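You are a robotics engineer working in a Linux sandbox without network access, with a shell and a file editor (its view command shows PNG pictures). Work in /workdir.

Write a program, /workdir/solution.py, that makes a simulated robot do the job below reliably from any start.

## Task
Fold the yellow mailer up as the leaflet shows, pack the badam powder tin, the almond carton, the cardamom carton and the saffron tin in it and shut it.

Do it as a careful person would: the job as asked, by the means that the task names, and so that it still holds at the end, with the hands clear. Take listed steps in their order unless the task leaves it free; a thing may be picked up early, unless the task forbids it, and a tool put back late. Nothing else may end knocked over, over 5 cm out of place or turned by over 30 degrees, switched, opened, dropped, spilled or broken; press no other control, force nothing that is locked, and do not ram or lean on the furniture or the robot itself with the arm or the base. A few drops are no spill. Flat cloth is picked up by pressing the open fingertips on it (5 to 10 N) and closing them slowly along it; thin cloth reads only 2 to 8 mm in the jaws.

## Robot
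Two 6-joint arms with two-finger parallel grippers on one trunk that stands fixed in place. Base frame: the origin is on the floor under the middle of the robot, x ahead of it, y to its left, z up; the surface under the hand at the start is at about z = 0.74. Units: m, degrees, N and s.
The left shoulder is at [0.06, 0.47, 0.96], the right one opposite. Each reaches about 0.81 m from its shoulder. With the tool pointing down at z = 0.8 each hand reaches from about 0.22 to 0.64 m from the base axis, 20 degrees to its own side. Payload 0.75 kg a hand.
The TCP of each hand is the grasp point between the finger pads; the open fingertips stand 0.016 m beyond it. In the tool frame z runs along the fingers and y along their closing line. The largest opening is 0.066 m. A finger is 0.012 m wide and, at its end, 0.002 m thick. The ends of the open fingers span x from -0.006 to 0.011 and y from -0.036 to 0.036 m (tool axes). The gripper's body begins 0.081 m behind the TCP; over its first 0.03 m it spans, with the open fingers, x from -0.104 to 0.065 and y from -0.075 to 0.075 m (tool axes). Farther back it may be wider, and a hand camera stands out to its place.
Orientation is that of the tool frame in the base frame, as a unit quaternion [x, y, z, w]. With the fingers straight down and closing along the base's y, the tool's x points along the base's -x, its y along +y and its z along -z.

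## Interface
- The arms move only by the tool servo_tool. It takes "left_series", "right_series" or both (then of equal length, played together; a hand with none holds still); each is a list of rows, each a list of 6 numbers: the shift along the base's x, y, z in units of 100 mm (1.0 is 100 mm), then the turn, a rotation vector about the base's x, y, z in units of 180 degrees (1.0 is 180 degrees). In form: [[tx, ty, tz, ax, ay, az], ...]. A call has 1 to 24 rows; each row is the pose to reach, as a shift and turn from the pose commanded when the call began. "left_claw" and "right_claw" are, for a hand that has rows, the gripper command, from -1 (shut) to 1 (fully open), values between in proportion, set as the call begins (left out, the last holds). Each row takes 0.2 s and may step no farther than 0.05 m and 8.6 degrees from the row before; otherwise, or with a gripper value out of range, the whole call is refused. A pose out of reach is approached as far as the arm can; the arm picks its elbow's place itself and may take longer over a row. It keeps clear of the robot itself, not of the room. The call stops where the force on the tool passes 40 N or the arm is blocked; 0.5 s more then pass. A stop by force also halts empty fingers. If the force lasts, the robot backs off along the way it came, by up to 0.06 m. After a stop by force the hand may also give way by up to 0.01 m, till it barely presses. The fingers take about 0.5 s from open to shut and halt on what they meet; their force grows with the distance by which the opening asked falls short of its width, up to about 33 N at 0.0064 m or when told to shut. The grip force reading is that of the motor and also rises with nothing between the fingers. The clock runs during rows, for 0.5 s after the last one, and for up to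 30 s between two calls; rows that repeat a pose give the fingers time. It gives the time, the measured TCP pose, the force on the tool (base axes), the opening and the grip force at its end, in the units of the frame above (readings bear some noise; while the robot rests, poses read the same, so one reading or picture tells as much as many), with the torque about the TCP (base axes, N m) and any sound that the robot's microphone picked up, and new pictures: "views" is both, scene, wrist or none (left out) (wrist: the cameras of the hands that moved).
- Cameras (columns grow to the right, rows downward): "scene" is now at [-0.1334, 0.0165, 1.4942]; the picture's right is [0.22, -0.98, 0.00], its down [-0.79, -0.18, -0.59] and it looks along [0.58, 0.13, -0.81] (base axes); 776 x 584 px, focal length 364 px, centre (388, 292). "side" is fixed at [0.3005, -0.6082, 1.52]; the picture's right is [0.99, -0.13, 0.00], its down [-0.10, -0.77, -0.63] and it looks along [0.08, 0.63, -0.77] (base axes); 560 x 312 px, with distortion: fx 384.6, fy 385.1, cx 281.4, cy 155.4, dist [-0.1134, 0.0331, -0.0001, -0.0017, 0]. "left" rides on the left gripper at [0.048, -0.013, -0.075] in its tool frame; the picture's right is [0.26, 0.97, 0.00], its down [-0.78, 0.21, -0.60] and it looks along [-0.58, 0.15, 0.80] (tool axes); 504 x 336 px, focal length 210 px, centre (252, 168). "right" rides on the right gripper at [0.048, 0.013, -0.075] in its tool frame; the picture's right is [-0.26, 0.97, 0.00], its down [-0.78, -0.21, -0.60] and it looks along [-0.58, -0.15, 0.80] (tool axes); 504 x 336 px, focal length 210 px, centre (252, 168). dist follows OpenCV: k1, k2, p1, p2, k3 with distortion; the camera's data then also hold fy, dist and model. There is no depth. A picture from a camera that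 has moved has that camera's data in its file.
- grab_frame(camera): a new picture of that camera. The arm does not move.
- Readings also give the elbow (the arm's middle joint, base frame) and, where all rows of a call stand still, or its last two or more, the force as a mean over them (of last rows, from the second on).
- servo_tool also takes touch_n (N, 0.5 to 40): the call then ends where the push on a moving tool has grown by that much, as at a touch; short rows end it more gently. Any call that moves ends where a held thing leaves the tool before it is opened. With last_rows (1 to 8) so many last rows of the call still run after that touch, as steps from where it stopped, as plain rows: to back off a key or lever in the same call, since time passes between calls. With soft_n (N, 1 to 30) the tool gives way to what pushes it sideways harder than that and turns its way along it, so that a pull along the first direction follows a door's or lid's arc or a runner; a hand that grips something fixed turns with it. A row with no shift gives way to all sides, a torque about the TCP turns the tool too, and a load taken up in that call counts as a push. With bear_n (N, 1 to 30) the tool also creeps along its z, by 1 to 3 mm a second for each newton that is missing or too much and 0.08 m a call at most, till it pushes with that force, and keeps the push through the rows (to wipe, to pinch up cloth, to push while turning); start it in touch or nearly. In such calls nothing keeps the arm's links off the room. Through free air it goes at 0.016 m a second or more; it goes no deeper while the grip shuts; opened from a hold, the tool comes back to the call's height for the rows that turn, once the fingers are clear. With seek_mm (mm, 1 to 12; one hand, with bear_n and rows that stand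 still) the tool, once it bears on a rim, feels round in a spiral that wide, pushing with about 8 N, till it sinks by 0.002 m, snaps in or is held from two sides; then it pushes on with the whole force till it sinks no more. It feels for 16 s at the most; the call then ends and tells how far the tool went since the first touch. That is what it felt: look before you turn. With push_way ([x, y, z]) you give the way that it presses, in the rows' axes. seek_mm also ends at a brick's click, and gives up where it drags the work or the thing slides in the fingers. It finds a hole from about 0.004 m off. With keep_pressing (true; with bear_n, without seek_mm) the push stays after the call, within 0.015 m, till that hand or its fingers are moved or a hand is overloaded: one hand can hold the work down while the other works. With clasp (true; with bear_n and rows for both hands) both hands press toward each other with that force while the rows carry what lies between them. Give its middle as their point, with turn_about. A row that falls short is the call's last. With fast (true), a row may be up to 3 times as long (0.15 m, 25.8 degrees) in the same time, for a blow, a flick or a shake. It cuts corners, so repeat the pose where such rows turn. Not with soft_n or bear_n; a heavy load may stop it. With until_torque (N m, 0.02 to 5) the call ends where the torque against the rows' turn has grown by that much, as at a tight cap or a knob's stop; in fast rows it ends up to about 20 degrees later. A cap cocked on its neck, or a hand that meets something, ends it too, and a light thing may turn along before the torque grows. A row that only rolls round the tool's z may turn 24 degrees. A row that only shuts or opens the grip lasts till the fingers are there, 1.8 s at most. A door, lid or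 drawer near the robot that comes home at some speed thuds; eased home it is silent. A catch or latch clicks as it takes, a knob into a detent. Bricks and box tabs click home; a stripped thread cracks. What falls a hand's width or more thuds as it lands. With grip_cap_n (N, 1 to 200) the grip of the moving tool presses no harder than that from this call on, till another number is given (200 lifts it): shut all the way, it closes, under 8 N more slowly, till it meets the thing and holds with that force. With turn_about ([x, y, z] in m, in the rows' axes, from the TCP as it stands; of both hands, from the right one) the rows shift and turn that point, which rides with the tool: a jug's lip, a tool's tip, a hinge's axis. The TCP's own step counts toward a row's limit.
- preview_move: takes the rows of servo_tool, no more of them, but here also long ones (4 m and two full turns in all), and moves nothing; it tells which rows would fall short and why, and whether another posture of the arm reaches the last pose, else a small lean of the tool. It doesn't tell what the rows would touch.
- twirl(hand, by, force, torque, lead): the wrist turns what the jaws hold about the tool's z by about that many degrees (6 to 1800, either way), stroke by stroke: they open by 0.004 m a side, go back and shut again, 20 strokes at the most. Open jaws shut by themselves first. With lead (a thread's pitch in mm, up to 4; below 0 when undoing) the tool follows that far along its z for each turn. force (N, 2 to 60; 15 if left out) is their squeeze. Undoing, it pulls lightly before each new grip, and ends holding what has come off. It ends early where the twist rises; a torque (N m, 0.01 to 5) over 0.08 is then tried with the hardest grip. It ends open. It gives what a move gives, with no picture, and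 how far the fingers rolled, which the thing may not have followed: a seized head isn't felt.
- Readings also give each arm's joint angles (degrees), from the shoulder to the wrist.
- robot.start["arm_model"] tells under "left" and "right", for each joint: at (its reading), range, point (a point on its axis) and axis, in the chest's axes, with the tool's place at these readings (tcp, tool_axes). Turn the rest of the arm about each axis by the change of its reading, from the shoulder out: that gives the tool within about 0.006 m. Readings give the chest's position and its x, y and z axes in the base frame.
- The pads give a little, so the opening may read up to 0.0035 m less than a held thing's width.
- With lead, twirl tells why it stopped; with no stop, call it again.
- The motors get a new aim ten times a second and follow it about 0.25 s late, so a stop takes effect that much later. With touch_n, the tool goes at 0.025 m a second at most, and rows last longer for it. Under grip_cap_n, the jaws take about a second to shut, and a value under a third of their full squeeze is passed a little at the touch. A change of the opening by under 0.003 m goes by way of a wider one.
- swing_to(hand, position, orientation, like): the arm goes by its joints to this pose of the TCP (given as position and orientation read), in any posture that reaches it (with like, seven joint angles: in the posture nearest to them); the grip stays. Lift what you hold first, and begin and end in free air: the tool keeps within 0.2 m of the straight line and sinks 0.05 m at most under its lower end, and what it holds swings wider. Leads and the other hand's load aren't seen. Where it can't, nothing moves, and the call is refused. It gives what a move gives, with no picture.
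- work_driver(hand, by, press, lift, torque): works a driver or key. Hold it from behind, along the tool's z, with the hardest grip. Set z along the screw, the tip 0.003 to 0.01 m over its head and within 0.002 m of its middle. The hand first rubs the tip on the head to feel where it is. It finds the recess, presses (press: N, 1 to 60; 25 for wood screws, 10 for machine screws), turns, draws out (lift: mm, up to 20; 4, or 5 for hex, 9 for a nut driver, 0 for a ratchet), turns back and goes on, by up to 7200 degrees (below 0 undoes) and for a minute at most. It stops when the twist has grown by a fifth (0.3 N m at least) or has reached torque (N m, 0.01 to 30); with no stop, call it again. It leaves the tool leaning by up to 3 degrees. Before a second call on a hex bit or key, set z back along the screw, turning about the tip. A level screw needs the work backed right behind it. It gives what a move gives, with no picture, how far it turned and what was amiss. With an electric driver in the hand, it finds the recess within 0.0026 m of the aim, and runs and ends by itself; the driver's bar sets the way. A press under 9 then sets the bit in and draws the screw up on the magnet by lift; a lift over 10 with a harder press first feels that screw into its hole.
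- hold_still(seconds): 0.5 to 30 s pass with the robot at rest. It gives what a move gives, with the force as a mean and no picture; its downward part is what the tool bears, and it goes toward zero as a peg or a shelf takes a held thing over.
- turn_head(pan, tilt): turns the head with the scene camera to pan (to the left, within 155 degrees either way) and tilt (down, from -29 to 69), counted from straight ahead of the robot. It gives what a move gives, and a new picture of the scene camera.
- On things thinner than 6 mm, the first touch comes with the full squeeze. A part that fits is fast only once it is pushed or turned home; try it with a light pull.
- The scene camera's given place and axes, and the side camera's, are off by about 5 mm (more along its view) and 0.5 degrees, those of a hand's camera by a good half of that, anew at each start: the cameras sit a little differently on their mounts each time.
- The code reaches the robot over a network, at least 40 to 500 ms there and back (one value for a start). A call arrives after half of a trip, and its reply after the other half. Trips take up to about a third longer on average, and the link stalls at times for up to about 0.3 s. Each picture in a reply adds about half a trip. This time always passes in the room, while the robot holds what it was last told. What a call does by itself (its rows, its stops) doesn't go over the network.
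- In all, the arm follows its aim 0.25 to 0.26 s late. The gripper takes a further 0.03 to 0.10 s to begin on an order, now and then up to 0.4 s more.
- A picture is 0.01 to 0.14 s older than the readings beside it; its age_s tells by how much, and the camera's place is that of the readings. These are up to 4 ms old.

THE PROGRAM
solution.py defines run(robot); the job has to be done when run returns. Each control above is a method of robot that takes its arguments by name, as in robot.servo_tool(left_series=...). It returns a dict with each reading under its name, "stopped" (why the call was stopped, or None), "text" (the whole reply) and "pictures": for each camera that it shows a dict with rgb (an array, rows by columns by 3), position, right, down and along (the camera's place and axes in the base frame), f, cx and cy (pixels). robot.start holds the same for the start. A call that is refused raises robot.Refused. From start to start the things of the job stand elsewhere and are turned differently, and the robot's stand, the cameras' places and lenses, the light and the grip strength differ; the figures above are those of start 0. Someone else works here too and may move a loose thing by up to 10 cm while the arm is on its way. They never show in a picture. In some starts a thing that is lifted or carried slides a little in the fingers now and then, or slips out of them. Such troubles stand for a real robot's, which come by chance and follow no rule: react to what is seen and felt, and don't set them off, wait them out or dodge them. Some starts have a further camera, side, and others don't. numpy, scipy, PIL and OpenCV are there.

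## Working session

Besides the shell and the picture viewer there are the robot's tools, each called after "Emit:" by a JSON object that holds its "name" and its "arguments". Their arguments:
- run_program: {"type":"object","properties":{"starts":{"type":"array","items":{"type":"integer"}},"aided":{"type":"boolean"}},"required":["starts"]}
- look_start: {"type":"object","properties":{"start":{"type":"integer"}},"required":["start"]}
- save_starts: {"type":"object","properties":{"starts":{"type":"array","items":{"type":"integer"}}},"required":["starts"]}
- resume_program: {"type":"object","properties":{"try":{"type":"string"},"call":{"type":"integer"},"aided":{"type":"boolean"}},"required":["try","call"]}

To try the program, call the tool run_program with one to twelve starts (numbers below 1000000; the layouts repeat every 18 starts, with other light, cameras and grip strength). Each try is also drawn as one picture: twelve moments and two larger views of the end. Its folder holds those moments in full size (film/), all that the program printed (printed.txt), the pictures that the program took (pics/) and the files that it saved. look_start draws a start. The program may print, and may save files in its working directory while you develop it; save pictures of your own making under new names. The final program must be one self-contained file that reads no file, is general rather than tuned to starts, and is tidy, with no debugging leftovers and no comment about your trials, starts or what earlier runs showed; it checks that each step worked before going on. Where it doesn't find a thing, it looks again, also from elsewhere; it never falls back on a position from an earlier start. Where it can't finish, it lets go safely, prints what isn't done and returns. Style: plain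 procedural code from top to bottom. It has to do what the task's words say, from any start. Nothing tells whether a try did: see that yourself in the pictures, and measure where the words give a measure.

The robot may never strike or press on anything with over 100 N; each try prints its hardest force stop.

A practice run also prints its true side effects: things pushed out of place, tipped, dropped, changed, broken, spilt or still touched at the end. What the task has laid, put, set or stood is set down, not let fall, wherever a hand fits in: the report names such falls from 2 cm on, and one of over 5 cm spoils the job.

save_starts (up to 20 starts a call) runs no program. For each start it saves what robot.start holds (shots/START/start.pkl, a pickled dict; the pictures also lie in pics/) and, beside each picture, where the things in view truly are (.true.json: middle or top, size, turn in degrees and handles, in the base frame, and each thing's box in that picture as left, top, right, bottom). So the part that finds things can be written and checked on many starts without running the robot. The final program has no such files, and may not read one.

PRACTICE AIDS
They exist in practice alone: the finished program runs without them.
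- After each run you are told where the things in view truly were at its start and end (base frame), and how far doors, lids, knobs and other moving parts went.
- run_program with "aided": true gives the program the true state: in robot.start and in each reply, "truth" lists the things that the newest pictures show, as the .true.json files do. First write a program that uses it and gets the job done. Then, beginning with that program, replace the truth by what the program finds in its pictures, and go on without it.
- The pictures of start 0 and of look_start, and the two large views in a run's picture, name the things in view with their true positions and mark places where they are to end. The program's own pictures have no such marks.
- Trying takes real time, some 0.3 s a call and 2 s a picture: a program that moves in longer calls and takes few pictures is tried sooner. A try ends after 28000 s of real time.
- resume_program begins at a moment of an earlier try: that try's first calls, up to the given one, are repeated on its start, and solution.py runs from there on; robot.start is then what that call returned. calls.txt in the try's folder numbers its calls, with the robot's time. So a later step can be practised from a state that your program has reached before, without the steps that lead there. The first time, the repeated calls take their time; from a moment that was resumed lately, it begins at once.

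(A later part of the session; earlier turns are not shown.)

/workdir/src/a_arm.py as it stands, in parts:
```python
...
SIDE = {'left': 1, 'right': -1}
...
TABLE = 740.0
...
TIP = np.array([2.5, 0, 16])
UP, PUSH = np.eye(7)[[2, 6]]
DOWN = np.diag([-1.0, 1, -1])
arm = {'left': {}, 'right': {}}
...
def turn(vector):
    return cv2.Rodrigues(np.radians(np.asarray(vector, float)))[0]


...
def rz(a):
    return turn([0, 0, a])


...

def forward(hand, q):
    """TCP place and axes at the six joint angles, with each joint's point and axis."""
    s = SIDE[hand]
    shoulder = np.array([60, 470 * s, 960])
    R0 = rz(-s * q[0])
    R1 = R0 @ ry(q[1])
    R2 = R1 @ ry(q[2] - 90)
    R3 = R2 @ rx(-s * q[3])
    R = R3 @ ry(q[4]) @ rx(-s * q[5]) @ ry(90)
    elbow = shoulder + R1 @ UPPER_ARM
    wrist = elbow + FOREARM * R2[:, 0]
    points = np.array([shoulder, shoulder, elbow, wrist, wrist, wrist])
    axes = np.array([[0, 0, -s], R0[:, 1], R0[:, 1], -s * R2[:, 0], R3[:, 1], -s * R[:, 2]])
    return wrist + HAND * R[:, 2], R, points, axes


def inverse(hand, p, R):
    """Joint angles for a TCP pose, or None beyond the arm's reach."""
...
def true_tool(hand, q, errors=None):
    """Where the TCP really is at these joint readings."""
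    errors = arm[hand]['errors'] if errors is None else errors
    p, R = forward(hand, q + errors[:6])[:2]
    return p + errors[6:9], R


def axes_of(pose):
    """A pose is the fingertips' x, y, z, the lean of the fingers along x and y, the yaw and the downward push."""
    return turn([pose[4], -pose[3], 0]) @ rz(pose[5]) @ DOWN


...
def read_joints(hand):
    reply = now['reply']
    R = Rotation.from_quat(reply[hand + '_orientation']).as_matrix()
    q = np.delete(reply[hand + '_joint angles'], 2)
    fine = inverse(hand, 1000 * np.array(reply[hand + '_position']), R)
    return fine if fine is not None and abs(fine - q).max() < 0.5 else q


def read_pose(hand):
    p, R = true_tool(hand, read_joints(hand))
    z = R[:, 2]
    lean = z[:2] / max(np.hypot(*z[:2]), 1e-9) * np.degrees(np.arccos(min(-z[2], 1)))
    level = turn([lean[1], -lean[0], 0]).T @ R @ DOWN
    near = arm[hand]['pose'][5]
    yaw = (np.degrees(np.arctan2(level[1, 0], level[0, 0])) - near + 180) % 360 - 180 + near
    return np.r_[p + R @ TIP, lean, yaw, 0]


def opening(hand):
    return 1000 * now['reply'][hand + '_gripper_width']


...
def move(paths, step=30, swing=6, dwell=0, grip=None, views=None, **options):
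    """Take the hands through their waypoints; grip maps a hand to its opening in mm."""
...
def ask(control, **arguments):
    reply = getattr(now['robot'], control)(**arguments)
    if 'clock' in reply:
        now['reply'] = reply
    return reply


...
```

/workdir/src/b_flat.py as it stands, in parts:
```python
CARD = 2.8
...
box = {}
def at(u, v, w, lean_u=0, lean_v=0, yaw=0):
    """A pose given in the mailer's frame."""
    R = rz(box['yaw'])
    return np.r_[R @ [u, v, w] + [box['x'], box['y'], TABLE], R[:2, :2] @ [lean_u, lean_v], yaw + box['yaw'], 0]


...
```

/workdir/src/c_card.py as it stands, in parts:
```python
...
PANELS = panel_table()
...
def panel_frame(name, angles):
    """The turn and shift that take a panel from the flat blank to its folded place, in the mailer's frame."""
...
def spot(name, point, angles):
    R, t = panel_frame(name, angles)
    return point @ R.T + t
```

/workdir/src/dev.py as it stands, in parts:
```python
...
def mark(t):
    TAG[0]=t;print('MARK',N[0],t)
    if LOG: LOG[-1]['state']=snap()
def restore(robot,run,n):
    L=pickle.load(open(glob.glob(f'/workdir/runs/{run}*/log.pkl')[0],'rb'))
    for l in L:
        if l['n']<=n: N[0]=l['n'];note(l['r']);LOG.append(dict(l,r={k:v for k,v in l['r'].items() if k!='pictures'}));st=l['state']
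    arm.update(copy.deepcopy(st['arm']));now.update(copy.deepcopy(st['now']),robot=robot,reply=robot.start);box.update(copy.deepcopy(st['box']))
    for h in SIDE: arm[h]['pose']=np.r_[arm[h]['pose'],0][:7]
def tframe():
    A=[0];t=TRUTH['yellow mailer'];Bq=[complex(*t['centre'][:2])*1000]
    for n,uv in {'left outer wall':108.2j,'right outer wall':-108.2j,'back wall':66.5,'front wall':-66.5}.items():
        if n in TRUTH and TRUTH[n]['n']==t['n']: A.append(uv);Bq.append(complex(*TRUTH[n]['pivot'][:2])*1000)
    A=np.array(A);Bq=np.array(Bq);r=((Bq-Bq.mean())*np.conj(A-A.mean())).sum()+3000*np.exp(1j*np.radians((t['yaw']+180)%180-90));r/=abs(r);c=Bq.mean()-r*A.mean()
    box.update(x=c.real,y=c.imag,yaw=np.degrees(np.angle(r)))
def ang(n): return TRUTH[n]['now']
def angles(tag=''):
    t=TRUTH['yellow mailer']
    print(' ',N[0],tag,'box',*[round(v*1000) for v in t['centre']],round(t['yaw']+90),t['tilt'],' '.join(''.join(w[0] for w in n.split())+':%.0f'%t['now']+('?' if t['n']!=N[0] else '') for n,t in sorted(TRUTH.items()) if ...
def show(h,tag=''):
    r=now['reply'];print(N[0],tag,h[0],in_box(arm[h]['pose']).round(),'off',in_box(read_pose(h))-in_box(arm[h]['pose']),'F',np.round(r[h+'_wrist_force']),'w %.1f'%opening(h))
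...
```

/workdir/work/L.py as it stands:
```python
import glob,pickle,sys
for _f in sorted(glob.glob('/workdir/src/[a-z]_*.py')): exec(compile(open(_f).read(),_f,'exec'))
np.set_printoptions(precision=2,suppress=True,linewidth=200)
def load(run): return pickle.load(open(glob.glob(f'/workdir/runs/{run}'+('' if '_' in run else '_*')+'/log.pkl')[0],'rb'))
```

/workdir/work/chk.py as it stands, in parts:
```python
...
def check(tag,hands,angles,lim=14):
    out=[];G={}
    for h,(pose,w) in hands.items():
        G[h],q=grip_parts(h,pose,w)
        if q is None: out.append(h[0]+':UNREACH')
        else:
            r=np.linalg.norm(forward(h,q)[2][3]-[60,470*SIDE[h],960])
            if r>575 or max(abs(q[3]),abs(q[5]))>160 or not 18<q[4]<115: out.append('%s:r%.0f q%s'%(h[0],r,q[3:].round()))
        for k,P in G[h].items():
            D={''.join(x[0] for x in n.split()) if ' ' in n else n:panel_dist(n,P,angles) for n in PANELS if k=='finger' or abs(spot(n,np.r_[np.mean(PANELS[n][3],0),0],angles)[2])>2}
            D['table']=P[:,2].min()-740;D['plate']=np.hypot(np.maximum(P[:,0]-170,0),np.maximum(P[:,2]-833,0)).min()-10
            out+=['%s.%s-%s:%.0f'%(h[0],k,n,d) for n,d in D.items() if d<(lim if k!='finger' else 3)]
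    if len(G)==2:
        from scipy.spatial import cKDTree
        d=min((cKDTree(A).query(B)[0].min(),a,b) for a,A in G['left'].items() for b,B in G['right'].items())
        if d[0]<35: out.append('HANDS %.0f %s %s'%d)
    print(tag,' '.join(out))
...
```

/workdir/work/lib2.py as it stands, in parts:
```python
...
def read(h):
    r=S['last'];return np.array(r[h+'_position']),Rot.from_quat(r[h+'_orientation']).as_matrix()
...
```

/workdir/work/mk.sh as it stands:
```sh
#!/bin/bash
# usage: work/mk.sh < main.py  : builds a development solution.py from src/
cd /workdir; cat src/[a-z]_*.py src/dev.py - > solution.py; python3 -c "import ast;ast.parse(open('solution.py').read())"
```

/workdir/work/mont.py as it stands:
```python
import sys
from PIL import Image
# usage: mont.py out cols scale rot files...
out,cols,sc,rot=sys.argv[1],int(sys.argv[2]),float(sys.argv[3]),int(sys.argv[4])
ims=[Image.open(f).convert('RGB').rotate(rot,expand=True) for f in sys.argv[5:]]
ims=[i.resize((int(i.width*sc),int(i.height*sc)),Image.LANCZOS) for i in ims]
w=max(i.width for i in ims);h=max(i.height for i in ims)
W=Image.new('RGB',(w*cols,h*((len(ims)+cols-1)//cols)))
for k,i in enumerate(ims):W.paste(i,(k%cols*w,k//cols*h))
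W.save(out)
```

```bash
cd /workdir
python3 - <<'E'
import re
p='/workdir/src/a_arm.py';s=open(p).read()
old=s[s.index("def read_pose(hand):"):s.index("def opening(hand):")]
new='''def pose_of(tip, R, near_yaw):
    z = R[:, 2]
    lean = z[:2] / max(np.hypot(*z[:2]), 1e-9) * np.degrees(np.arccos(min(-z[2], 1)))
    level = turn([lean[1], -lean[0], 0]).T @ R @ DOWN
    return np.r_[tip, lean, near_yaw + wrapped(np.degrees(np.arctan2(level[1, 0], level[0, 0])) - near_yaw), 0]


def read_pose(hand):
    p, R = true_tool(hand, read_joints(hand))
    return pose_of(p + R @ TIP, R, arm[hand]['pose'][5])


'''
s=s.replace(old,new).replace('''def forward(hand, q):''','''def wrapped(angle, period=360):
    return (angle + period / 2) % period - period / 2


def forward(hand, q):''')
open(p,'w').write(s)
E
cat > src/e_fold.py <<'E'
def press(hand, pose, force=10):
    """Hold the card down with the shut fingers."""
    move({hand: [pose + 70 * UP, pose + 10 * UP]}, grip={hand: 0})
    move({hand: [pose - UP, pose - UP + force * PUSH]}, step=4, swing=2.5)


def rise(hand, height, **options):
    pose = arm[hand]['pose'] * (1 - PUSH)
    return move({hand: [pose, pose + UP * max(TABLE + height - pose[2], 0)]}, **options)


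def behind(hinge, inward, radius, angle, gap, lean, yaw, width=0, lean_along=0):
    """The pose that puts the outer fingertip behind a flap that stands at this angle."""
    d = np.array([*inward, 0.0])
    up = np.array([0, 0, 1.0])
    a, b = np.radians([angle, lean])
    tip = np.r_[hinge, CARD / 2] + radius * (up * np.sin(a) - d * np.cos(a)) - gap * (up * np.cos(a) + d * np.sin(a))
    middle = tip + (width / 2 + 1) * (d * np.cos(b) + up * np.sin(b))
    return at(*middle, *(lean * d[:2] + lean_along), yaw)


def holding(name, point, angles, slant, near_yaw):
    """The pose that pinches a panel at this point of the flat blank, the fingers aimed at its crease but for the slant."""
    R = rz(box['yaw']) @ panel_frame(name, angles)[0]
    z, y = R @ rz(slant) @ -np.r_[PANELS[name][2], 0], R[:, 2]
    tip = at(*spot(name, np.r_[point, CARD / 2], angles))[:3]
    poses = [pose_of(tip, np.c_[np.cross(k * y, z), k * y, z], near_yaw) for k in (1, -1)]
    return min(poses, key=lambda pose: abs(pose[5] - near_yaw))


E
cat > work/t.py <<'E'
exec(open('/workdir/work/L.py').read());exec(open('/workdir/work/chk.py').read())
for wall,k,x,H,y0,other in (('back',1,345,(10,-20,4,35,-10,-90),0,{}),('front',-1,385,(-20,-10,4,5,-30,-90),0,{'back wall':90}),('front',-1,385,(-20,-10,4,5,-30,-180),180,{'back wall':90})):
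    box['x']=x;H=at(*H)
    for l in (4,25,48): check(('hook',l),dict(left=(H,0),right=(behind((k*98,-104.8),(0,1),61,0,0,l,y0,66),66)),other)
    y=y0
    for th,e,sl in ((0,42,0),(20,38,5),(40,28,15),(60,15,25),(80,2,35),(105,-6,42)):
        A=dict(other,**{wall+' wall':th,f'right {wall} ear':e});p=holding(f'right {wall} ear',(k*100,-146),A,k*sl,y);y=p[5]
        check((wall,th,p[3:6].round()),dict(left=(H,0),right=(p,3)),A)
E
python3 work/t.py
```

```text
('hook', 4) l.finger-base:-1 l.finger-table:2 r.finger-rbe:-1 r.finger-table:1
('hook', 25) l.finger-base:-1 l.finger-table:2 r.finger-rbe:-1 r.finger-table:1
('hook', 48) l.finger-base:-1 l.finger-table:2 r.finger-rbe:-1 r.finger-table:1
('back', 0, array([ 0., 48.,  0.])) l.finger-base:-1 l.finger-table:2 r.finger-rbe:0
('back', 20, array([ 8., 52., 12.])) l.finger-base:-1 l.finger-table:2 r.finger-rbe:0
('back', 40, array([ 6., 59., 32.])) l.finger-base:-1 l.finger-table:2 r.finger-rbe:0
('back', 60, array([-1., 61., 57.])) l.finger-base:-1 l.finger-table:2 r.finger-rbe:0
('back', 80, array([-5., 55., 83.])) l.finger-base:-1 l.finger-table:2 r.finger-rbe:0
('back', 105, array([  6.,  48., 103.])) l.finger-base:-1 l.finger-table:2 l.rail-lid:10 r.finger-rbe:0 r.brk-rlw:11
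('hook', 4) l.finger-base:-1 l.finger-table:1 r.finger-rfe:-1 r.finger-table:1 HANDS 25 brk rail
('hook', 25) l.finger-base:-1 l.finger-table:1 r.finger-rfe:-1 r.finger-table:1
('hook', 48) l.finger-base:-1 l.finger-table:1 r.finger-rfe:-1 r.finger-table:1
('front', 0, array([ 0., 48.,  0.])) l.finger-base:-1 l.finger-table:1 r.finger-rfe:0
('front', 20, array([ -8.,  52., -12.])) l.finger-base:-1 l.finger-table:1 r.finger-rfe:0
('front', 40, array([ -6.,  59., -32.])) l.finger-base:-1 l.finger-table:1 r.finger-rfe:0
('front', 60, array([  1.,  61., -57.])) l.finger-base:-1 l.finger-table:1 l.rail-fw:9 r.finger-rfe:0 r.brk-table:-4
('front', 80, array([  5.,  55., -83.])) l.finger-base:-1 l.finger-table:1 l.rail-fw:3 l.cam-fw:11 r.finger-rfe:0 r.brk-table:2
('front', 105, array([  -6.,   48., -103.])) l.finger-base:-1 l.finger-fw:-1 l.finger-table:1 l.rail-fw:6 l.cam-fw:-1 l.cam-lfe:5 r.finger-rfe:0
('hook', 4) l.finger-base:-0 l.finger-table:3 r.finger-rfe:-1 r.finger-table:1 r.brk-plate:5 HANDS 35 rail rail
('hook', 25) l.finger-base:-0 l.finger-table:3 r:UNREACH r.finger-rfe:-1 r.finger-table:1 r.brk-plate:1
('hook', 48) l.finger-base:-0 l.finger-table:3 r.finger-rfe:-1 r.finger-table:1 r.brk-plate:-2
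('front', 0, array([  0.,  48., 180.])) l.finger-base:-0 l.finger-table:3 r.finger-rfe:0 r.brk-plate:-4
('front', 20, array([ -8.,  52., 168.])) l.finger-base:-0 l.finger-table:3 r.finger-rfe:0
('front', 40, array([ -6.,  59., 148.])) l.finger-base:-0 l.finger-table:3 r.finger-rfe:0
('front', 60, array([  1.,  61., 123.])) l.finger-base:-0 l.finger-table:3 r.finger-rfe:0 r.cam-table:11
('front', 80, array([ 5., 55., 97.])) l.finger-base:-0 l.finger-table:3 r:UNREACH r.finger-rfe:0
('front', 105, array([-6., 48., 77.])) l.finger-base:-0 l.finger-fw:-1 l.finger-table:3 l.rail-fw:-1 l.rail-lfe:-1 r.finger-rfe:0
```

```bash
cd /workdir && sed -i "s/out+=\['%s.%s-%s:%.0f'%(h\[0\],k,n,d) for n,d in D.items() if d<(lim if k!='finger' else 3)\]/out+=['%s.%s-%s:%.0f'%(h[0],k[:4],n,d) for n,d in D.items() if d<(lim if k!='finger' else -2 if n in('base','table') else 3)]/" work/chk.py && work/mk.sh <<'E'
def hook(hand,E,u,L=61.4,cap=4):
    s=SIDE[hand];H=((u,s*104.8),(0,-s))
    P=lambda r,h,l=4,w=66:behind(*H,r,0,1.4-h,l,0,w)
    tframe();move({hand: [P(L + 6,45), P(L + 6,8)]}, grip={hand: 66},grip_cap_n=200)
    move({hand: [P(L + 6,-1), P(L,-1)]}, step=4)
    move({hand:P(L,-1)},dwell=2,grip={hand:24},grip_cap_n=cap);w=opening(hand);r=L-(66-w)/2
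    print(E,ang(E),'w %.0f'%w,end=' | ')
    move({hand:P(r,4,4,w)},step=.6);print(ang(E),'w%.0f'%opening(hand),end=' | ')
    move({hand:P(r,5,42,w)},swing=2.5);print(ang(E),'w%.0f'%opening(hand),end=' | ')
    move({hand:holding(E,(u,s*146),{E:42},0,0)},step=4);print(ang(E),'w%.0f'%opening(hand),end=' | ')
    move({hand:arm[hand]['pose']},grip={hand:0},grip_cap_n=6);print(ang(E),'w%.1f'%opening(hand));angles()
    return opening(hand)>1.2
def main(robot):
    restore(robot,'017',12);tframe();R='right';w=lambda t:ask('hold_still',seconds=t)
    press('left',at(10,-10,CARD+3,32,-12,-90));show('left');mark('held')
    E='right back ear'
    for i in range(4):
        if hook(R,E,98): break
    mark('pinched')
    for th,e,sl in ((20,38,5),(40,28,15),(60,15,25),(80,2,35),(103,-6,40)):
        move({R:holding(E,(98,-146),{'back wall':th,E:e},sl,arm[R]['pose'][5])},step=4,swing=3);angles(th);show(R)
    w(3);mark('swung')
    p=arm[R]['pose'];move({R:p},grip={R:60},grip_cap_n=200);move({R:p+np.r_[-80*axes_of(p)[:,2],0,0,0,0]},views='both');angles();mark('free')
E
```

```text
(no output)
```

Emit:
{"name": "resume_program", "arguments": {"try": "017_start1", "call": 12, "aided": true}}

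```text
start 1: the program ran to its end; ended at 84 s after 17 calls; force stops 0; side effects: gift box is still touched; picture: runs/032_start1/film.png
truly, at the start (base frame, m): yellow mailer middle [0.33, -0.029, 0.741], turned -90.0 degrees; badam powder tin middle [0.447, 0.238, 0.753], turned -17.0 degrees; yellow mailer inside top [0.334, -0.029, 0.743], turned -90.0 degrees; almond carton middle [0.295, 0.334, 0.75], turned -36.0 degrees; cardamom carton middle [0.445, -0.321, 0.749], turned 63.0 degrees; saffron tin middle [0.508, -0.227, 0.748], turned -90.0 degrees; yellow mailer left inner wall middle [0.331, 0.18, 0.741], turned to 0.0 degrees (shut 90.0, open 0.0); yellow mailer left wall top middle [0.331, 0.146, 0.741], turned to 0.0 degrees (shut 90.0, open 0.0); yellow mailer left outer wall middle [0.331, 0.111, 0.741], turned to 0.0 degrees (shut 90.0, open 0.0); yellow mailer left back ear middle [0.428, 0.105, 0.741], turned to 0.0 degrees (shut 90.0, open 0.0); yellow mailer right outer wall middle [0.33, -0.169, 0.741], turned to 0.0 degrees (shut 90.0, open 0.0); yellow mailer right wall top middle [0.33, -0.204, 0.741], turned to 0.0 degrees (shut 90.0, open 0.0); yellow mailer left front ear middle [0.234, 0.106, 0.741], turned to -0.0 degrees (shut 90.0, open 0.0); yellow mailer right front ear middle [0.233, -0.164, 0.741], turned to -0.0 degrees (shut 90.0, open 0.0); yellow mailer left lid wing middle [0.527, 0.091, 0.741], turned to 0.0 degrees (shut 90.0, open 0.0); yellow mailer right inner wall middle [0.33, -0.238, 0.741], turned to 0.0 degrees (shut 90.0, open 0.0)
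truly, at the end (base frame, m): yellow mailer middle [0.331, -0.026, 0.741], turned -87.0 degrees; badam powder tin middle [0.447, 0.238, 0.753], turned -17.0 degrees; yellow mailer inside top [0.335, -0.025, 0.743], turned -87.0 degrees; almond carton middle [0.295, 0.334, 0.75], turned -36.0 degrees; cardamom carton middle [0.445, -0.321, 0.749], turned 63.0 degrees; saffron tin middle [0.508, -0.227, 0.748], turned -90.0 degrees; yellow mailer front wall middle [0.234, -0.03, 0.742], turned to 0.2 degrees (shut 90.0, open 0.0); yellow mailer back wall middle [0.429, -0.021, 0.741], turned to 0.0 degrees (shut 90.0, open 0.0); yellow mailer right inner wall middle [0.341, -0.235, 0.742], turned to -0.0 degrees (shut 90.0, open 0.0); yellow mailer right wall top middle [0.339, -0.2, 0.742], turned to -0.0 degrees (shut 90.0, open 0.0); yellow mailer right outer wall middle [0.338, -0.166, 0.742], turned to 0.1 degrees (shut 90.0, open 0.0); yellow mailer right back ear middle [0.434, -0.155, 0.747], turned to 11.3 degrees (shut 90.0, open 0.0); yellow mailer right front ear middle [0.241, -0.165, 0.742], turned to 0.0 degrees (shut 90.0, open 0.0); yellow mailer left outer wall middle [0.325, 0.114, 0.742], turned to 0.4 degrees (shut 90.0, open 0.0); yellow mailer left front ear middle [0.229, 0.105, 0.742], turned to 0.0 degrees (shut 90.0, open 0.0); yellow mailer left back ear middle [0.422, 0.113, 0.742], turned to 0.0 degrees (shut 90.0, open 0.0)
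truly, parts that move: yellow mailer left inner wall turns from 90 (shut) to 0 (open) degrees: 0 at the start, 0 to 0 on the way, 0 at the end; yellow mailer left wall top turns from 90 (shut) to 0 (open) degrees: 0 at the start, 0 to 0 on the way, 0 at the end; yellow mailer left outer wall turns from 90 (shut) to 0 (open) degrees: 0 at the start, 0 to 0.7 on the way, 0.4 at the end; yellow mailer left back ear turns from 90 (shut) to 0 (open) degrees: 0 at the start, 0 to 0 on the way, 0 at the end; yellow mailer right outer wall turns from 90 (shut) to 0 (open) degrees: 0 at the start, 0 to 0.1 on the way, 0.1 at the end; yellow mailer right wall top turns from 90 (shut) to 0 (open) degrees: 0 at the start, 0 to 0 on the way, -0 at the end; yellow mailer left front ear turns from 90 (shut) to 0 (open) degrees: -0 at the start, -0 to -0 on the way, 0 at the end; yellow mailer right front ear turns from 90 (shut) to 0 (open) degrees: -0 at the start, -0 to -0 on the way, 0 at the end
14  l [ 10. -10.   5.] off [-1.9 -4.6 -1.5] F [-3.  8. 18.] w 0.2
MARK 14 held
right back ear 0.0 w 63 | 3.0 w57 | 9.0 w40 | 9.1 w40 | 17.9 w12.2
  21  box 331 -26 741 2 0 rbe:18
MARK 21 pinched
  22 20 box 331 -25 741 3 0 rbe:11
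22  r [  87. -137.   36.] off [3.7 0.6 0.5] F [11.  3. -8.] w 0.5
  23 40 box 331 -25 741 3 0 rbe:11
23  r [  78. -141.   36.] off [ 2.7 -0.2  0.2] F [4. 2. 4.] w 0.5
  24 60 box 331 -25 741 3 0 rbe:11
24  r [  73. -145.   34.] off [ 2.1  0.1 -0. ] F [-10.  -2.   6.] w 0.5
  25 80 box 331 -26 741 3 0 rbe:11
25  r [  71. -146.   33.] off [ 2.7  0.4 -0.4] F [-3. -1. -7.] w 0.5
  26 103 box 331 -26 741 3 0 rbe:11
26  r [  64. -146.   33.] off [ 2.5 -0.1  1.1] F [10.  2. -9.] w 0.5
MARK 27 swung
  29  box 331 -26 741 3 0 rbe:11
MARK 29 free
```

```bash
cd /workdir && cat > work/m.py <<'E'
def hook(hand,E,u,L=61.4,cap=4):
    s=SIDE[hand];H=((u,s*104.8),(0,-s))
    P=lambda r,h,l=4,w=66:behind(*H,r,0,1.4-h,l,0,w)
    tframe();move({hand: [P(L + 6,45), P(L + 6,8)]}, grip={hand: 66},grip_cap_n=200)
    for i in range(2):
        move({hand: [P(L + 5,-1), P(L,-1)]}, step=4)
        move({hand:P(L,-1)},grip={hand:24},grip_cap_n=cap);w=opening(hand);r=L-(66-w)/2
        print(E,ang(E),'w %.0f'%w,end=' | ')
        move({hand:P(r,4,4,w)},step=.6);print(ang(E),'w%.0f'%opening(hand),end=' | ')
        if not i: move({hand:P(L+3,4)},grip={hand:66},grip_cap_n=200);print('rest',ang(E))
    move({hand:P(r,5,42,w)},swing=2.5);print(ang(E),'w%.0f'%opening(hand),end=' | ')
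    move({hand:holding(E,(u,s*146),{E:42},0,0)},step=4,grip={hand:0});print(ang(E),'w%.0f'%opening(hand),end=' | ')
    move({hand:arm[hand]['pose']},grip={hand:0},grip_cap_n=8,dwell=3);print(ang(E),'w%.1f'%opening(hand));angles()
    return 1.2<opening(hand)<5
E
cat work/m.py - <<'E' | work/mk.sh
def main(robot):
    restore(robot,'032',14);tframe();R='right';w=lambda t:ask('hold_still',seconds=t)
    E='right back ear'
    for i in range(4):
        if hook(R,E,98): break
    mark('pinched')
    for th,e,sl in ((20,38,5),(40,28,15),(60,15,25),(80,2,35),(103,-6,40)):
        move({R:holding(E,(98,-146),{'back wall':th,E:e},sl,arm[R]['pose'][5])},step=4,swing=3);angles(th);show(R)
    w(3);mark('swung')
    p=arm[R]['pose'];move({R:p},grip={R:60},grip_cap_n=200);move({R:p+np.r_[-80*axes_of(p)[:,2],0,0,0,0]},views='both');angles();mark('free')
E
```

```text
(no output)
```

Emit:
{"name": "resume_program", "arguments": {"try": "032_start1", "call": 14, "aided": true}}

```text
start 1: the program ran to its end; ended at 89 s after 19 calls; force stops 0; side effects: gift box is still touched; picture: runs/033_start1/film.png
truly, at the start (base frame, m): yellow mailer middle [0.33, -0.029, 0.741], turned -90.0 degrees; badam powder tin middle [0.447, 0.238, 0.753], turned -17.0 degrees; yellow mailer inside top [0.334, -0.029, 0.743], turned -90.0 degrees; almond carton middle [0.295, 0.334, 0.75], turned -36.0 degrees; cardamom carton middle [0.445, -0.321, 0.749], turned 63.0 degrees; saffron tin middle [0.508, -0.227, 0.748], turned -90.0 degrees; yellow mailer left inner wall middle [0.331, 0.18, 0.741], turned to 0.0 degrees (shut 90.0, open 0.0); yellow mailer left wall top middle [0.331, 0.146, 0.741], turned to 0.0 degrees (shut 90.0, open 0.0); yellow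 mailer left outer wall middle [0.331, 0.111, 0.741], turned to 0.0 degrees (shut 90.0, open 0.0); yellow mailer left back ear middle [0.428, 0.105, 0.741], turned to 0.0 degrees (shut 90.0, open 0.0); yellow mailer right outer wall middle [0.33, -0.169, 0.741], turned to 0.0 degrees (shut 90.0, open 0.0); yellow mailer right wall top middle [0.33, -0.204, 0.741], turned to 0.0 degrees (shut 90.0, open 0.0); yellow mailer left front ear middle [0.234, 0.106, 0.741], turned to -0.0 degrees (shut 90.0, open 0.0); yellow mailer right front ear middle [0.233, -0.164, 0.741], turned to -0.0 degrees (shut 90.0, open 0.0); yellow mailer left lid wing middle [0.527, 0.091, 0.741], turned to 0.0 degrees (shut 90.0, open 0.0); yellow mailer right inner wall middle [0.33, -0.238, 0.741], turned to 0.0 degrees (shut 90.0, open 0.0)
truly, at the end (base frame, m): yellow mailer middle [0.333, -0.027, 0.741], turned -87.0 degrees; badam powder tin middle [0.447, 0.238, 0.753], turned -17.0 degrees; yellow mailer inside top [0.337, -0.027, 0.743], turned -87.0 degrees; almond carton middle [0.295, 0.334, 0.75], turned -36.0 degrees; cardamom carton middle [0.445, -0.321, 0.749], turned 63.0 degrees; saffron tin middle [0.508, -0.227, 0.748], turned -90.0 degrees; yellow mailer back wall middle [0.427, -0.022, 0.757], turned to 30.1 degrees (shut 90.0, open 0.0); yellow mailer front wall middle [0.235, -0.033, 0.742], turned to 0.2 degrees (shut 90.0, open 0.0); yellow mailer right inner wall middle [0.345, -0.236, 0.742], turned to -0.0 degrees (shut 90.0, open 0.0); yellow mailer right wall top middle [0.343, -0.202, 0.742], turned to -0.0 degrees (shut 90.0, open 0.0); yellow mailer right back ear middle [0.429, -0.155, 0.764], turned to 17.6 degrees (shut 90.0, open 0.0); yellow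 mailer right outer wall middle [0.341, -0.167, 0.742], turned to 0.0 degrees (shut 90.0, open 0.0); yellow mailer left outer wall middle [0.325, 0.113, 0.742], turned to 0.4 degrees (shut 90.0, open 0.0); yellow mailer right front ear middle [0.244, -0.167, 0.742], turned to 0.1 degrees (shut 90.0, open 0.0); yellow mailer right lid wing middle [0.519, -0.137, 0.805], turned to 0.0 degrees (shut 90.0, open 0.0); yellow mailer left back ear middle [0.418, 0.113, 0.757], turned to 0.0 degrees (shut 90.0, open 0.0)
truly, parts that move: yellow mailer left inner wall turns from 90 (shut) to 0 (open) degrees: 0 at the start, 0 to 0 on the way, 0 at the end; yellow mailer left wall top turns from 90 (shut) to 0 (open) degrees: 0 at the start, 0 to 0 on the way, 0 at the end; yellow mailer left outer wall turns from 90 (shut) to 0 (open) degrees: 0 at the start, 0 to 0.5 on the way, 0.4 at the end; yellow mailer left back ear turns from 90 (shut) to 0 (open) degrees: 0 at the start, 0 to 0 on the way, 0 at the end; yellow mailer right outer wall turns from 90 (shut) to 0 (open) degrees: 0 at the start, 0 to 0 on the way, 0 at the end; yellow mailer right wall top turns from 90 (shut) to 0 (open) degrees: 0 at the start, 0 to 0 on the way, -0 at the end; yellow mailer left front ear turns from 90 (shut) to 0 (open) degrees: -0 at the start, -0 to -0 on the way, 0 at the end; yellow mailer right front ear turns from 90 (shut) to 0 (open) degrees: -0 at the start, -0 to 0.1 on the way, 0.1 at the end
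right back ear 0.0 w 63 | 2.8 w56 | rest 1.0
right back ear 0.9 w 59 | 3.8 w54 | 22.7 w26 | 31.7 w13 | 37.2 w3.0
  25  box 331 -27 741 1 0 rbe:37
MARK 25 pinched
  26 20 box 330 -28 741 1 0 bw:12 rbe:39
26  r [  87. -137.   36.] off [ 3.3  0.2 -0.3] F [ 14.   5. -12.] w 3.0
  27 40 box 329 -29 741 0 0 bw:17 rbe:35
27  r [  78. -141.   36.] off [ 6.3 -0.3 -1.2] F [8. 5. 1.] w 6.7
  28 60 box 328 -29 741 -1 0 bw:24 rbe:29
28  r [  73. -145.   34.] off [ 5.4 -1.2 -0.9] F [-4. -2.  5.] w 12.6
  29 80 box 331 -28 741 2 0 bw:38 rbe:27
29  r [  71. -146.   33.] off [ 4.5 -0.8  0.1] F [-4. -3. -6.] w 17.2
  30 103 box 333 -27 741 3 0 bw:66 rbe:26
30  r [  64. -146.   33.] off [ 2.  -2.5 -3.9] F [  9.  -0. -10.] w 17.8
MARK 31 swung
  33  box 333 -27 741 3 0 bw:30 rbe:18
MARK 33 free
```

```bash
cd /workdir && cat > work/t.py <<'E'
exec(open('/workdir/work/L.py').read());exec(open('/workdir/work/chk.py').read())
for wall,k,x,H,y0,other,sl in (('back',1,345,(10,-20,4,35,-10,-90),0,{},30),('front',-1,400,(0,-10,4,10,-30,-90),0,{'back wall':90},40)):
    box['x']=x;H=at(*H)
    y=y0
    for th,e in ((0,45),(20,40),(40,32),(60,20),(80,5),(100,-8)):
        A=dict(other,**{wall+' wall':th,f'right {wall} ear':e});p=holding(f'right {wall} ear',(k*100,-140),A,k*sl,y);y=p[5]
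        check((wall,th,p[3:6].round()),dict(left=(H,0),right=(p,3)),A)
E
python3 work/t.py
cat work/m.py - <<'E' | work/mk.sh
def main(robot):
    restore(robot,'033',25);tframe();R='right';w=lambda t:ask('hold_still',seconds=t)
    E='right back ear'
    G=lambda th,e:holding(E,(100,-140),{'back wall':th,E:e},30,arm[R]['pose'][5])
    move({R:G(0,45)},grip={R:10},grip_cap_n=200);move({R:G(0,45)},grip={R:0});angles();show(R)
    for th,e in ((20,40),(40,32),(60,20),(80,5),(100,-8)):
        move({R:G(th,e)},step=4,swing=3);angles(th);show(R)
    w(3);mark('swung')
    p=arm[R]['pose'];move({R:p},grip={R:60},grip_cap_n=200);move({R:p+np.r_[-80*axes_of(p)[:,2],0,0,0,0]},views='both');angles();mark('free')
E
```

```text
('back', 0, array([-33.,  40.,  13.])) r.fing-rbe:0
('back', 20, array([-18.,  42.,  22.])) r.fing-rbe:0
('back', 40, array([-6., 47., 35.])) r.fing-rbe:0
('back', 60, array([ 0., 54., 54.])) r.fing-rbe:0
('back', 80, array([-1., 60., 79.])) r.fing-rbe:0
('back', 100, array([ -2.,  59., 104.])) r.fing-rbe:0
('front', 0, array([ 44.,  37., -17.])) l.rail-lid:2 r.fing-rfe:0 r.rail-table:10 r.cam-plate:-1 r.wris-plate:-10
('front', 20, array([ 28.,  38., -27.])) l.rail-lid:2 r:UNREACH r.fing-rfe:0
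('front', 40, array([ 15.,  41., -39.])) l.rail-lid:2 r.fing-rfe:0
('front', 60, array([  6.,  46., -57.])) l.rail-fw:5 l.rail-lid:2 r.fing-rfe:0
('front', 80, array([  3.,  50., -80.])) l.rail-fw:0 l.rail-lid:2 r.fing-rfe:0
('front', 100, array([  -0.,   49., -103.])) l.rail-fw:-1 l.rail-lid:2 l.cam-fw:4 l.cam-lfe:6 r.fing-rfe:0
```

Emit:
{"name": "resume_program", "arguments": {"try": "033_start1", "call": 25, "aided": true}}

```text
start 1: the program ran to its end; ended at 92 s after 10 calls; force stops 0; side effects: gift box is still touched; picture: runs/034_start1/film.png
truly, at the start (base frame, m): yellow mailer middle [0.33, -0.029, 0.741], turned -90.0 degrees; badam powder tin middle [0.447, 0.238, 0.753], turned -17.0 degrees; yellow mailer inside top [0.334, -0.029, 0.743], turned -90.0 degrees; almond carton middle [0.295, 0.334, 0.75], turned -36.0 degrees; cardamom carton middle [0.445, -0.321, 0.749], turned 63.0 degrees; saffron tin middle [0.508, -0.227, 0.748], turned -90.0 degrees; yellow mailer left inner wall middle [0.331, 0.18, 0.741], turned to 0.0 degrees (shut 90.0, open 0.0); yellow mailer left wall top middle [0.331, 0.146, 0.741], turned to 0.0 degrees (shut 90.0, open 0.0); yellow mailer left outer wall middle [0.331, 0.111, 0.741], turned to 0.0 degrees (shut 90.0, open 0.0); yellow mailer left back ear middle [0.428, 0.105, 0.741], turned to 0.0 degrees (shut 90.0, open 0.0); yellow mailer right outer wall middle [0.33, -0.169, 0.741], turned to 0.0 degrees (shut 90.0, open 0.0); yellow mailer right wall top middle [0.33, -0.204, 0.741], turned to 0.0 degrees (shut 90.0, open 0.0); yellow mailer left front ear middle [0.234, 0.106, 0.741], turned to -0.0 degrees (shut 90.0, open 0.0); yellow mailer right front ear middle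 [0.233, -0.164, 0.741], turned to -0.0 degrees (shut 90.0, open 0.0); yellow mailer left lid wing middle [0.527, 0.091, 0.741], turned to 0.0 degrees (shut 90.0, open 0.0); yellow mailer right inner wall middle [0.33, -0.238, 0.741], turned to 0.0 degrees (shut 90.0, open 0.0)
truly, at the end (base frame, m): yellow mailer middle [0.331, -0.027, 0.741], turned -89.0 degrees; badam powder tin middle [0.447, 0.238, 0.753], turned -17.0 degrees; yellow mailer inside top [0.335, -0.027, 0.743], turned -89.0 degrees; almond carton middle [0.295, 0.334, 0.75], turned -36.0 degrees; cardamom carton middle [0.445, -0.321, 0.749], turned 63.0 degrees; saffron tin middle [0.508, -0.227, 0.748], turned -90.0 degrees; yellow mailer back wall middle [0.419, -0.025, 0.764], turned to 46.3 degrees (shut 90.0, open 0.0); yellow mailer front wall middle [0.233, -0.029, 0.742], turned to 0.2 degrees (shut 90.0, open 0.0); yellow mailer right back ear middle [0.419, -0.16, 0.765], turned to 5.9 degrees (shut 90.0, open 0.0); yellow mailer right inner wall middle [0.336, -0.236, 0.742], turned to -0.0 degrees (shut 90.0, open 0.0); yellow mailer right wall top middle [0.335, -0.202, 0.742], turned to -0.0 degrees (shut 90.0, open 0.0); yellow mailer right outer wall middle [0.334, -0.167, 0.742], turned to 0.0 degrees (shut 90.0, open 0.0); yellow mailer right lid wing middle [0.49, -0.144, 0.835], turned to 0.0 degrees (shut 90.0, open 0.0); yellow mailer right front ear middle [0.237, -0.164, 0.742], turned to 0.1 degrees (shut 90.0, open 0.0); yellow mailer left outer wall middle [0.328, 0.113, 0.742], turned to 0.5 degrees (shut 90.0, open 0.0); yellow mailer left back ear middle [0.415, 0.11, 0.763], turned to 0.0 degrees (shut 90.0, open 0.0)
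truly, parts that move: yellow mailer left inner wall turns from 90 (shut) to 0 (open) degrees: 0 at the start, 0 to 0 on the way, 0 at the end; yellow mailer left wall top turns from 90 (shut) to 0 (open) degrees: 0 at the start, 0 to 0 on the way, 0 at the end; yellow mailer left outer wall turns from 90 (shut) to 0 (open) degrees: 0 at the start, 0 to 0.5 on the way, 0.5 at the end; yellow mailer left back ear turns from 90 (shut) to 0 (open) degrees: 0 at the start, 0 to 0 on the way, 0 at the end; yellow mailer right outer wall turns from 90 (shut) to 0 (open) degrees: 0 at the start, 0 to 0 on the way, 0 at the end; yellow mailer right wall top turns from 90 (shut) to 0 (open) degrees: 0 at the start, 0 to 0 on the way, -0 at the end; yellow mailer left front ear turns from 90 (shut) to 0 (open) degrees: -0 at the start, -0 to -0 on the way, 0 at the end; yellow mailer right front ear turns from 90 (shut) to 0 (open) degrees: -0 at the start, -0 to 0.1 on the way, 0.1 at the end
  27  box 331 -27 741 1 0 rbe:44
27  r [ 100. -130.   26.] off [ 2.6 -0.9 -0.1] F [-10.  -4.   6.] w 2.1
  28 20 box 331 -27 741 1 0 bw:18 rbe:40
28  r [  90. -132.   34.] off [3.7 0.2 0.1] F [16.  3. -7.] w 2.0
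  29 40 box 331 -27 741 1 0 bw:37 rbe:33
29  r [  80. -135.   37.] off [ 3.5 -0.   0.9] F [13.  2. -7.] w 2.4
  30 60 box 331 -27 741 1 0 bw:56 rbe:21
30  r [  73. -138.   36.] off [ 3.4 -0.3  1.2] F [ 8.  3. -4.] w 2.2
  31 80 box 331 -27 741 1 0 bw:78 rbe:6
31  r [  69. -140.   35.] off [ 2.7 -0.7  0.9] F [ 3. -0.  6.] w 2.0
  32 100 box 331 -27 741 1 0 bw:98 rbe:-7
32  r [  66. -140.   35.] off [ 2.7 -0.5  0.8] F [ 9. -0. -8.] w 2.0
MARK 33 swung
  35  box 331 -27 741 1 0 bw:46 rbe:6
MARK 35 free
```

```bash
cd /workdir
ls runs/034_start1/pics; python3 work/mont.py work/a.png 2 1 0 runs/034_start1/pics/*scene.png runs/034_start1/pics/*right.png runs/034_start1/pics/*left.png
```

```text
051_right.json
051_right.png
051_scene.json
051_scene.pngTraceback (most recent call last):
  File "/workdir/work/mont.py", line 5, in <module>
    ims=[Image.open(f).convert('RGB').rotate(rot,expand=True) for f in sys.argv[5:]]
         ~~~~~~~~~~^^^
    fp = builtins.open(filename, "rb")
FileNotFoundError: [Errno 2] No such file or directory: 'runs/034_start1/pics/*left.png'
```

View /workdir/work/a.png

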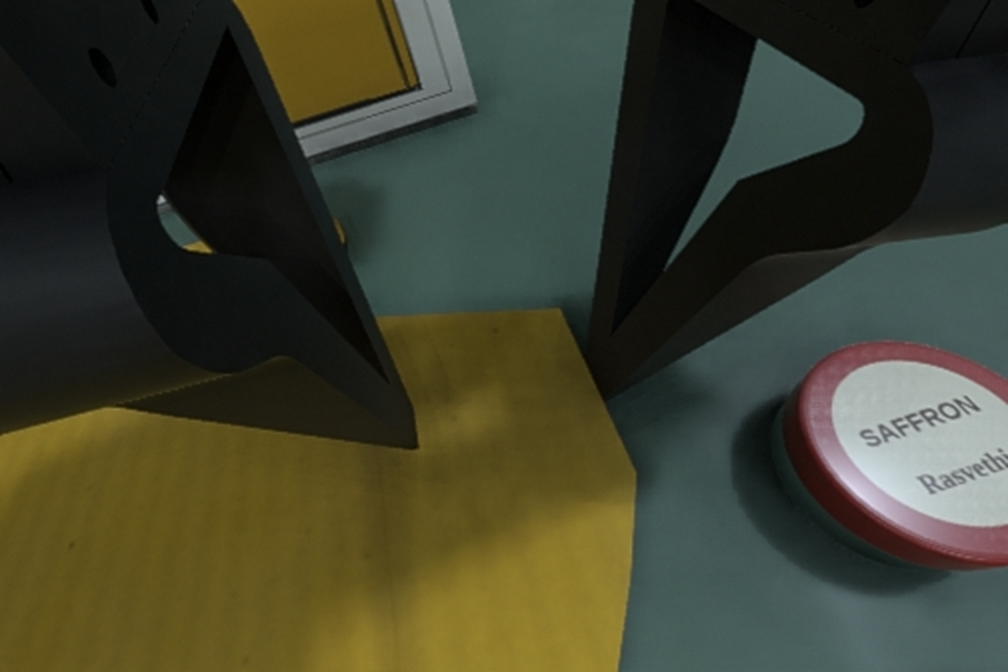

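```bash
cd /workdir && cat > work/t.py <<'E'
exec(open('/workdir/work/L.py').read());exec(open('/workdir/work/chk.py').read())
for wall,k,x,y0,other,sl in [('back',1,x,0,{},sl) for x,sl in((400,30),(440,30),(440,38))]+[('front',-1,x,y0,{'back wall':90},sl) for x in (420,440,460) for y0,sl in((0,37),(180,28))]:
    box['x']=x;print(wall,x,y0,sl)
    y=y0
    for th,e in ((0,45),(20,40),(40,32),(65,20),(90,0),(110,-8),(130,-8)):
        A=dict(other,**{wall+' wall':th,f'right {wall} ear':e});p=holding(f'right {wall} ear',(k*102,-140),A,k*sl,y);y=p[5]
        R=axes_of(p);q=inverse('right',p[:3]-R@TIP,R)
        check('   %d %s'%(th,q[3:].round() if q is not None else ''),dict(right=(p,7)),A)
E
python3 work/t.py | sed 's/r.fing-r[fb]e:.//; s/r:r[0-9]* q\[[^]]*\]//' | awk '/^[bf]/{printf "\n%s: ",$0;next}{gsub(/ +/," ");printf "%s;",$0}'
```

```text
back 400 0 30:  0 [49. 93. 1.] r:UNREACH ; 20 [ 50. 69. -25.] ; 40 [ 63. 53. -56.] ; 65 [ 84. 48. -102.] ; 90 [ 86. 55. -137.] ; 110 [ 91. 51. -164.] ; 130 [114. 50. 159.] r.rail-table:10 r.cam-table:7;
back 440 0 30:  0 r:UNREACH ; 20 [ 48. 76. -19.] ; 40 [ 58. 58. -50.] ; 65 [ 78. 50. -95.] ; 90 [ 80. 57. -130.] ; 110 [ 85. 53. -156.] ; 130 [107. 49. 167.] r.rail-table:10 r.cam-table:7;
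back 440 0 38:  0 r:UNREACH r.rail-table:10; 20 [45. 92. -9.] r:UNREACH ; 40 [ 49. 67. -41.] ; 65 [ 64. 51. -81.] ; 90 [ 71. 52. -121.] r.brk-rlw:14; 110 [ 81. 44. -150.] ; 130 [113. 39. 165.] ;
front 420 0 37:  0 [-162. 47. -124.] r.rail-table:13 r.wris-plate:1; 20 [165. 28. -91.] ; 40 [119. 28. -37.] ; 65 [95. 40. 4.] ; 90 [98. 45. 30.] r.brk-table:12; 110 [86. 49. 60.] r.brk-table:13; 130 [73. 62. 86.] r.brk-table:13;
front 420 180 28:  0 [-180. 40. 65.] r:UNREACH r.brk-plate:-10; 20 [137. 29. 111.] r.brk-plate:13; 40 [105. 38. 152.] ; 65 [ 94. 51. -179.] r:UNREACH ; 90 [ 105. 55. -159.] ; 110 [ 98. 55. -132.] ; 130 [ 85. 63. -105.] r.rail-table:8;
front 440 0 37:  0 [-166. 45. -124.] r.rail-table:13; 20 [159. 27. -87.] ; 40 [113. 28. -32.] ; 65 [90. 41. 8.] ; 90 [94. 46. 33.] r.brk-table:12; 110 [83. 50. 64.] r.brk-table:13; 130 [71. 64. 89.] r.brk-table:13;
front 440 180 28:  0 [176. 38. 66.] r:UNREACH r.brk-plate:-9; 20 [131. 28. 115.] ; 40 [100. 38. 156.] ; 65 [ 91. 51. -176.] r:UNREACH ; 90 [ 101. 55. -156.] ; 110 [ 95. 56. -129.] ; 130 [ 82. 64. -102.] r.rail-table:8;
front 460 0 37:  0 [-169. 43. -124.] r.rail-table:13; 20 [153. 25. -83.] ; 40 [106. 28. -27.] ; 65 [86. 42. 11.] ; 90 [91. 46. 37.] r.brk-table:12; 110 [80. 51. 67.] r.brk-table:13; 130 [69. 65. 92.] r.brk-table:13;
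front 460 180 28:  0 [172. 36. 68.] r.brk-plate:11; 20 [124. 28. 120.] ; 40 [ 95. 38. 159.] ; 65 [ 87. 52. -172.] ; 90 [ 98. 55. -152.] ; 110 [ 92. 56. -125.] ; 130 [ 80. 65. -98.] r.rail-table:8;
```

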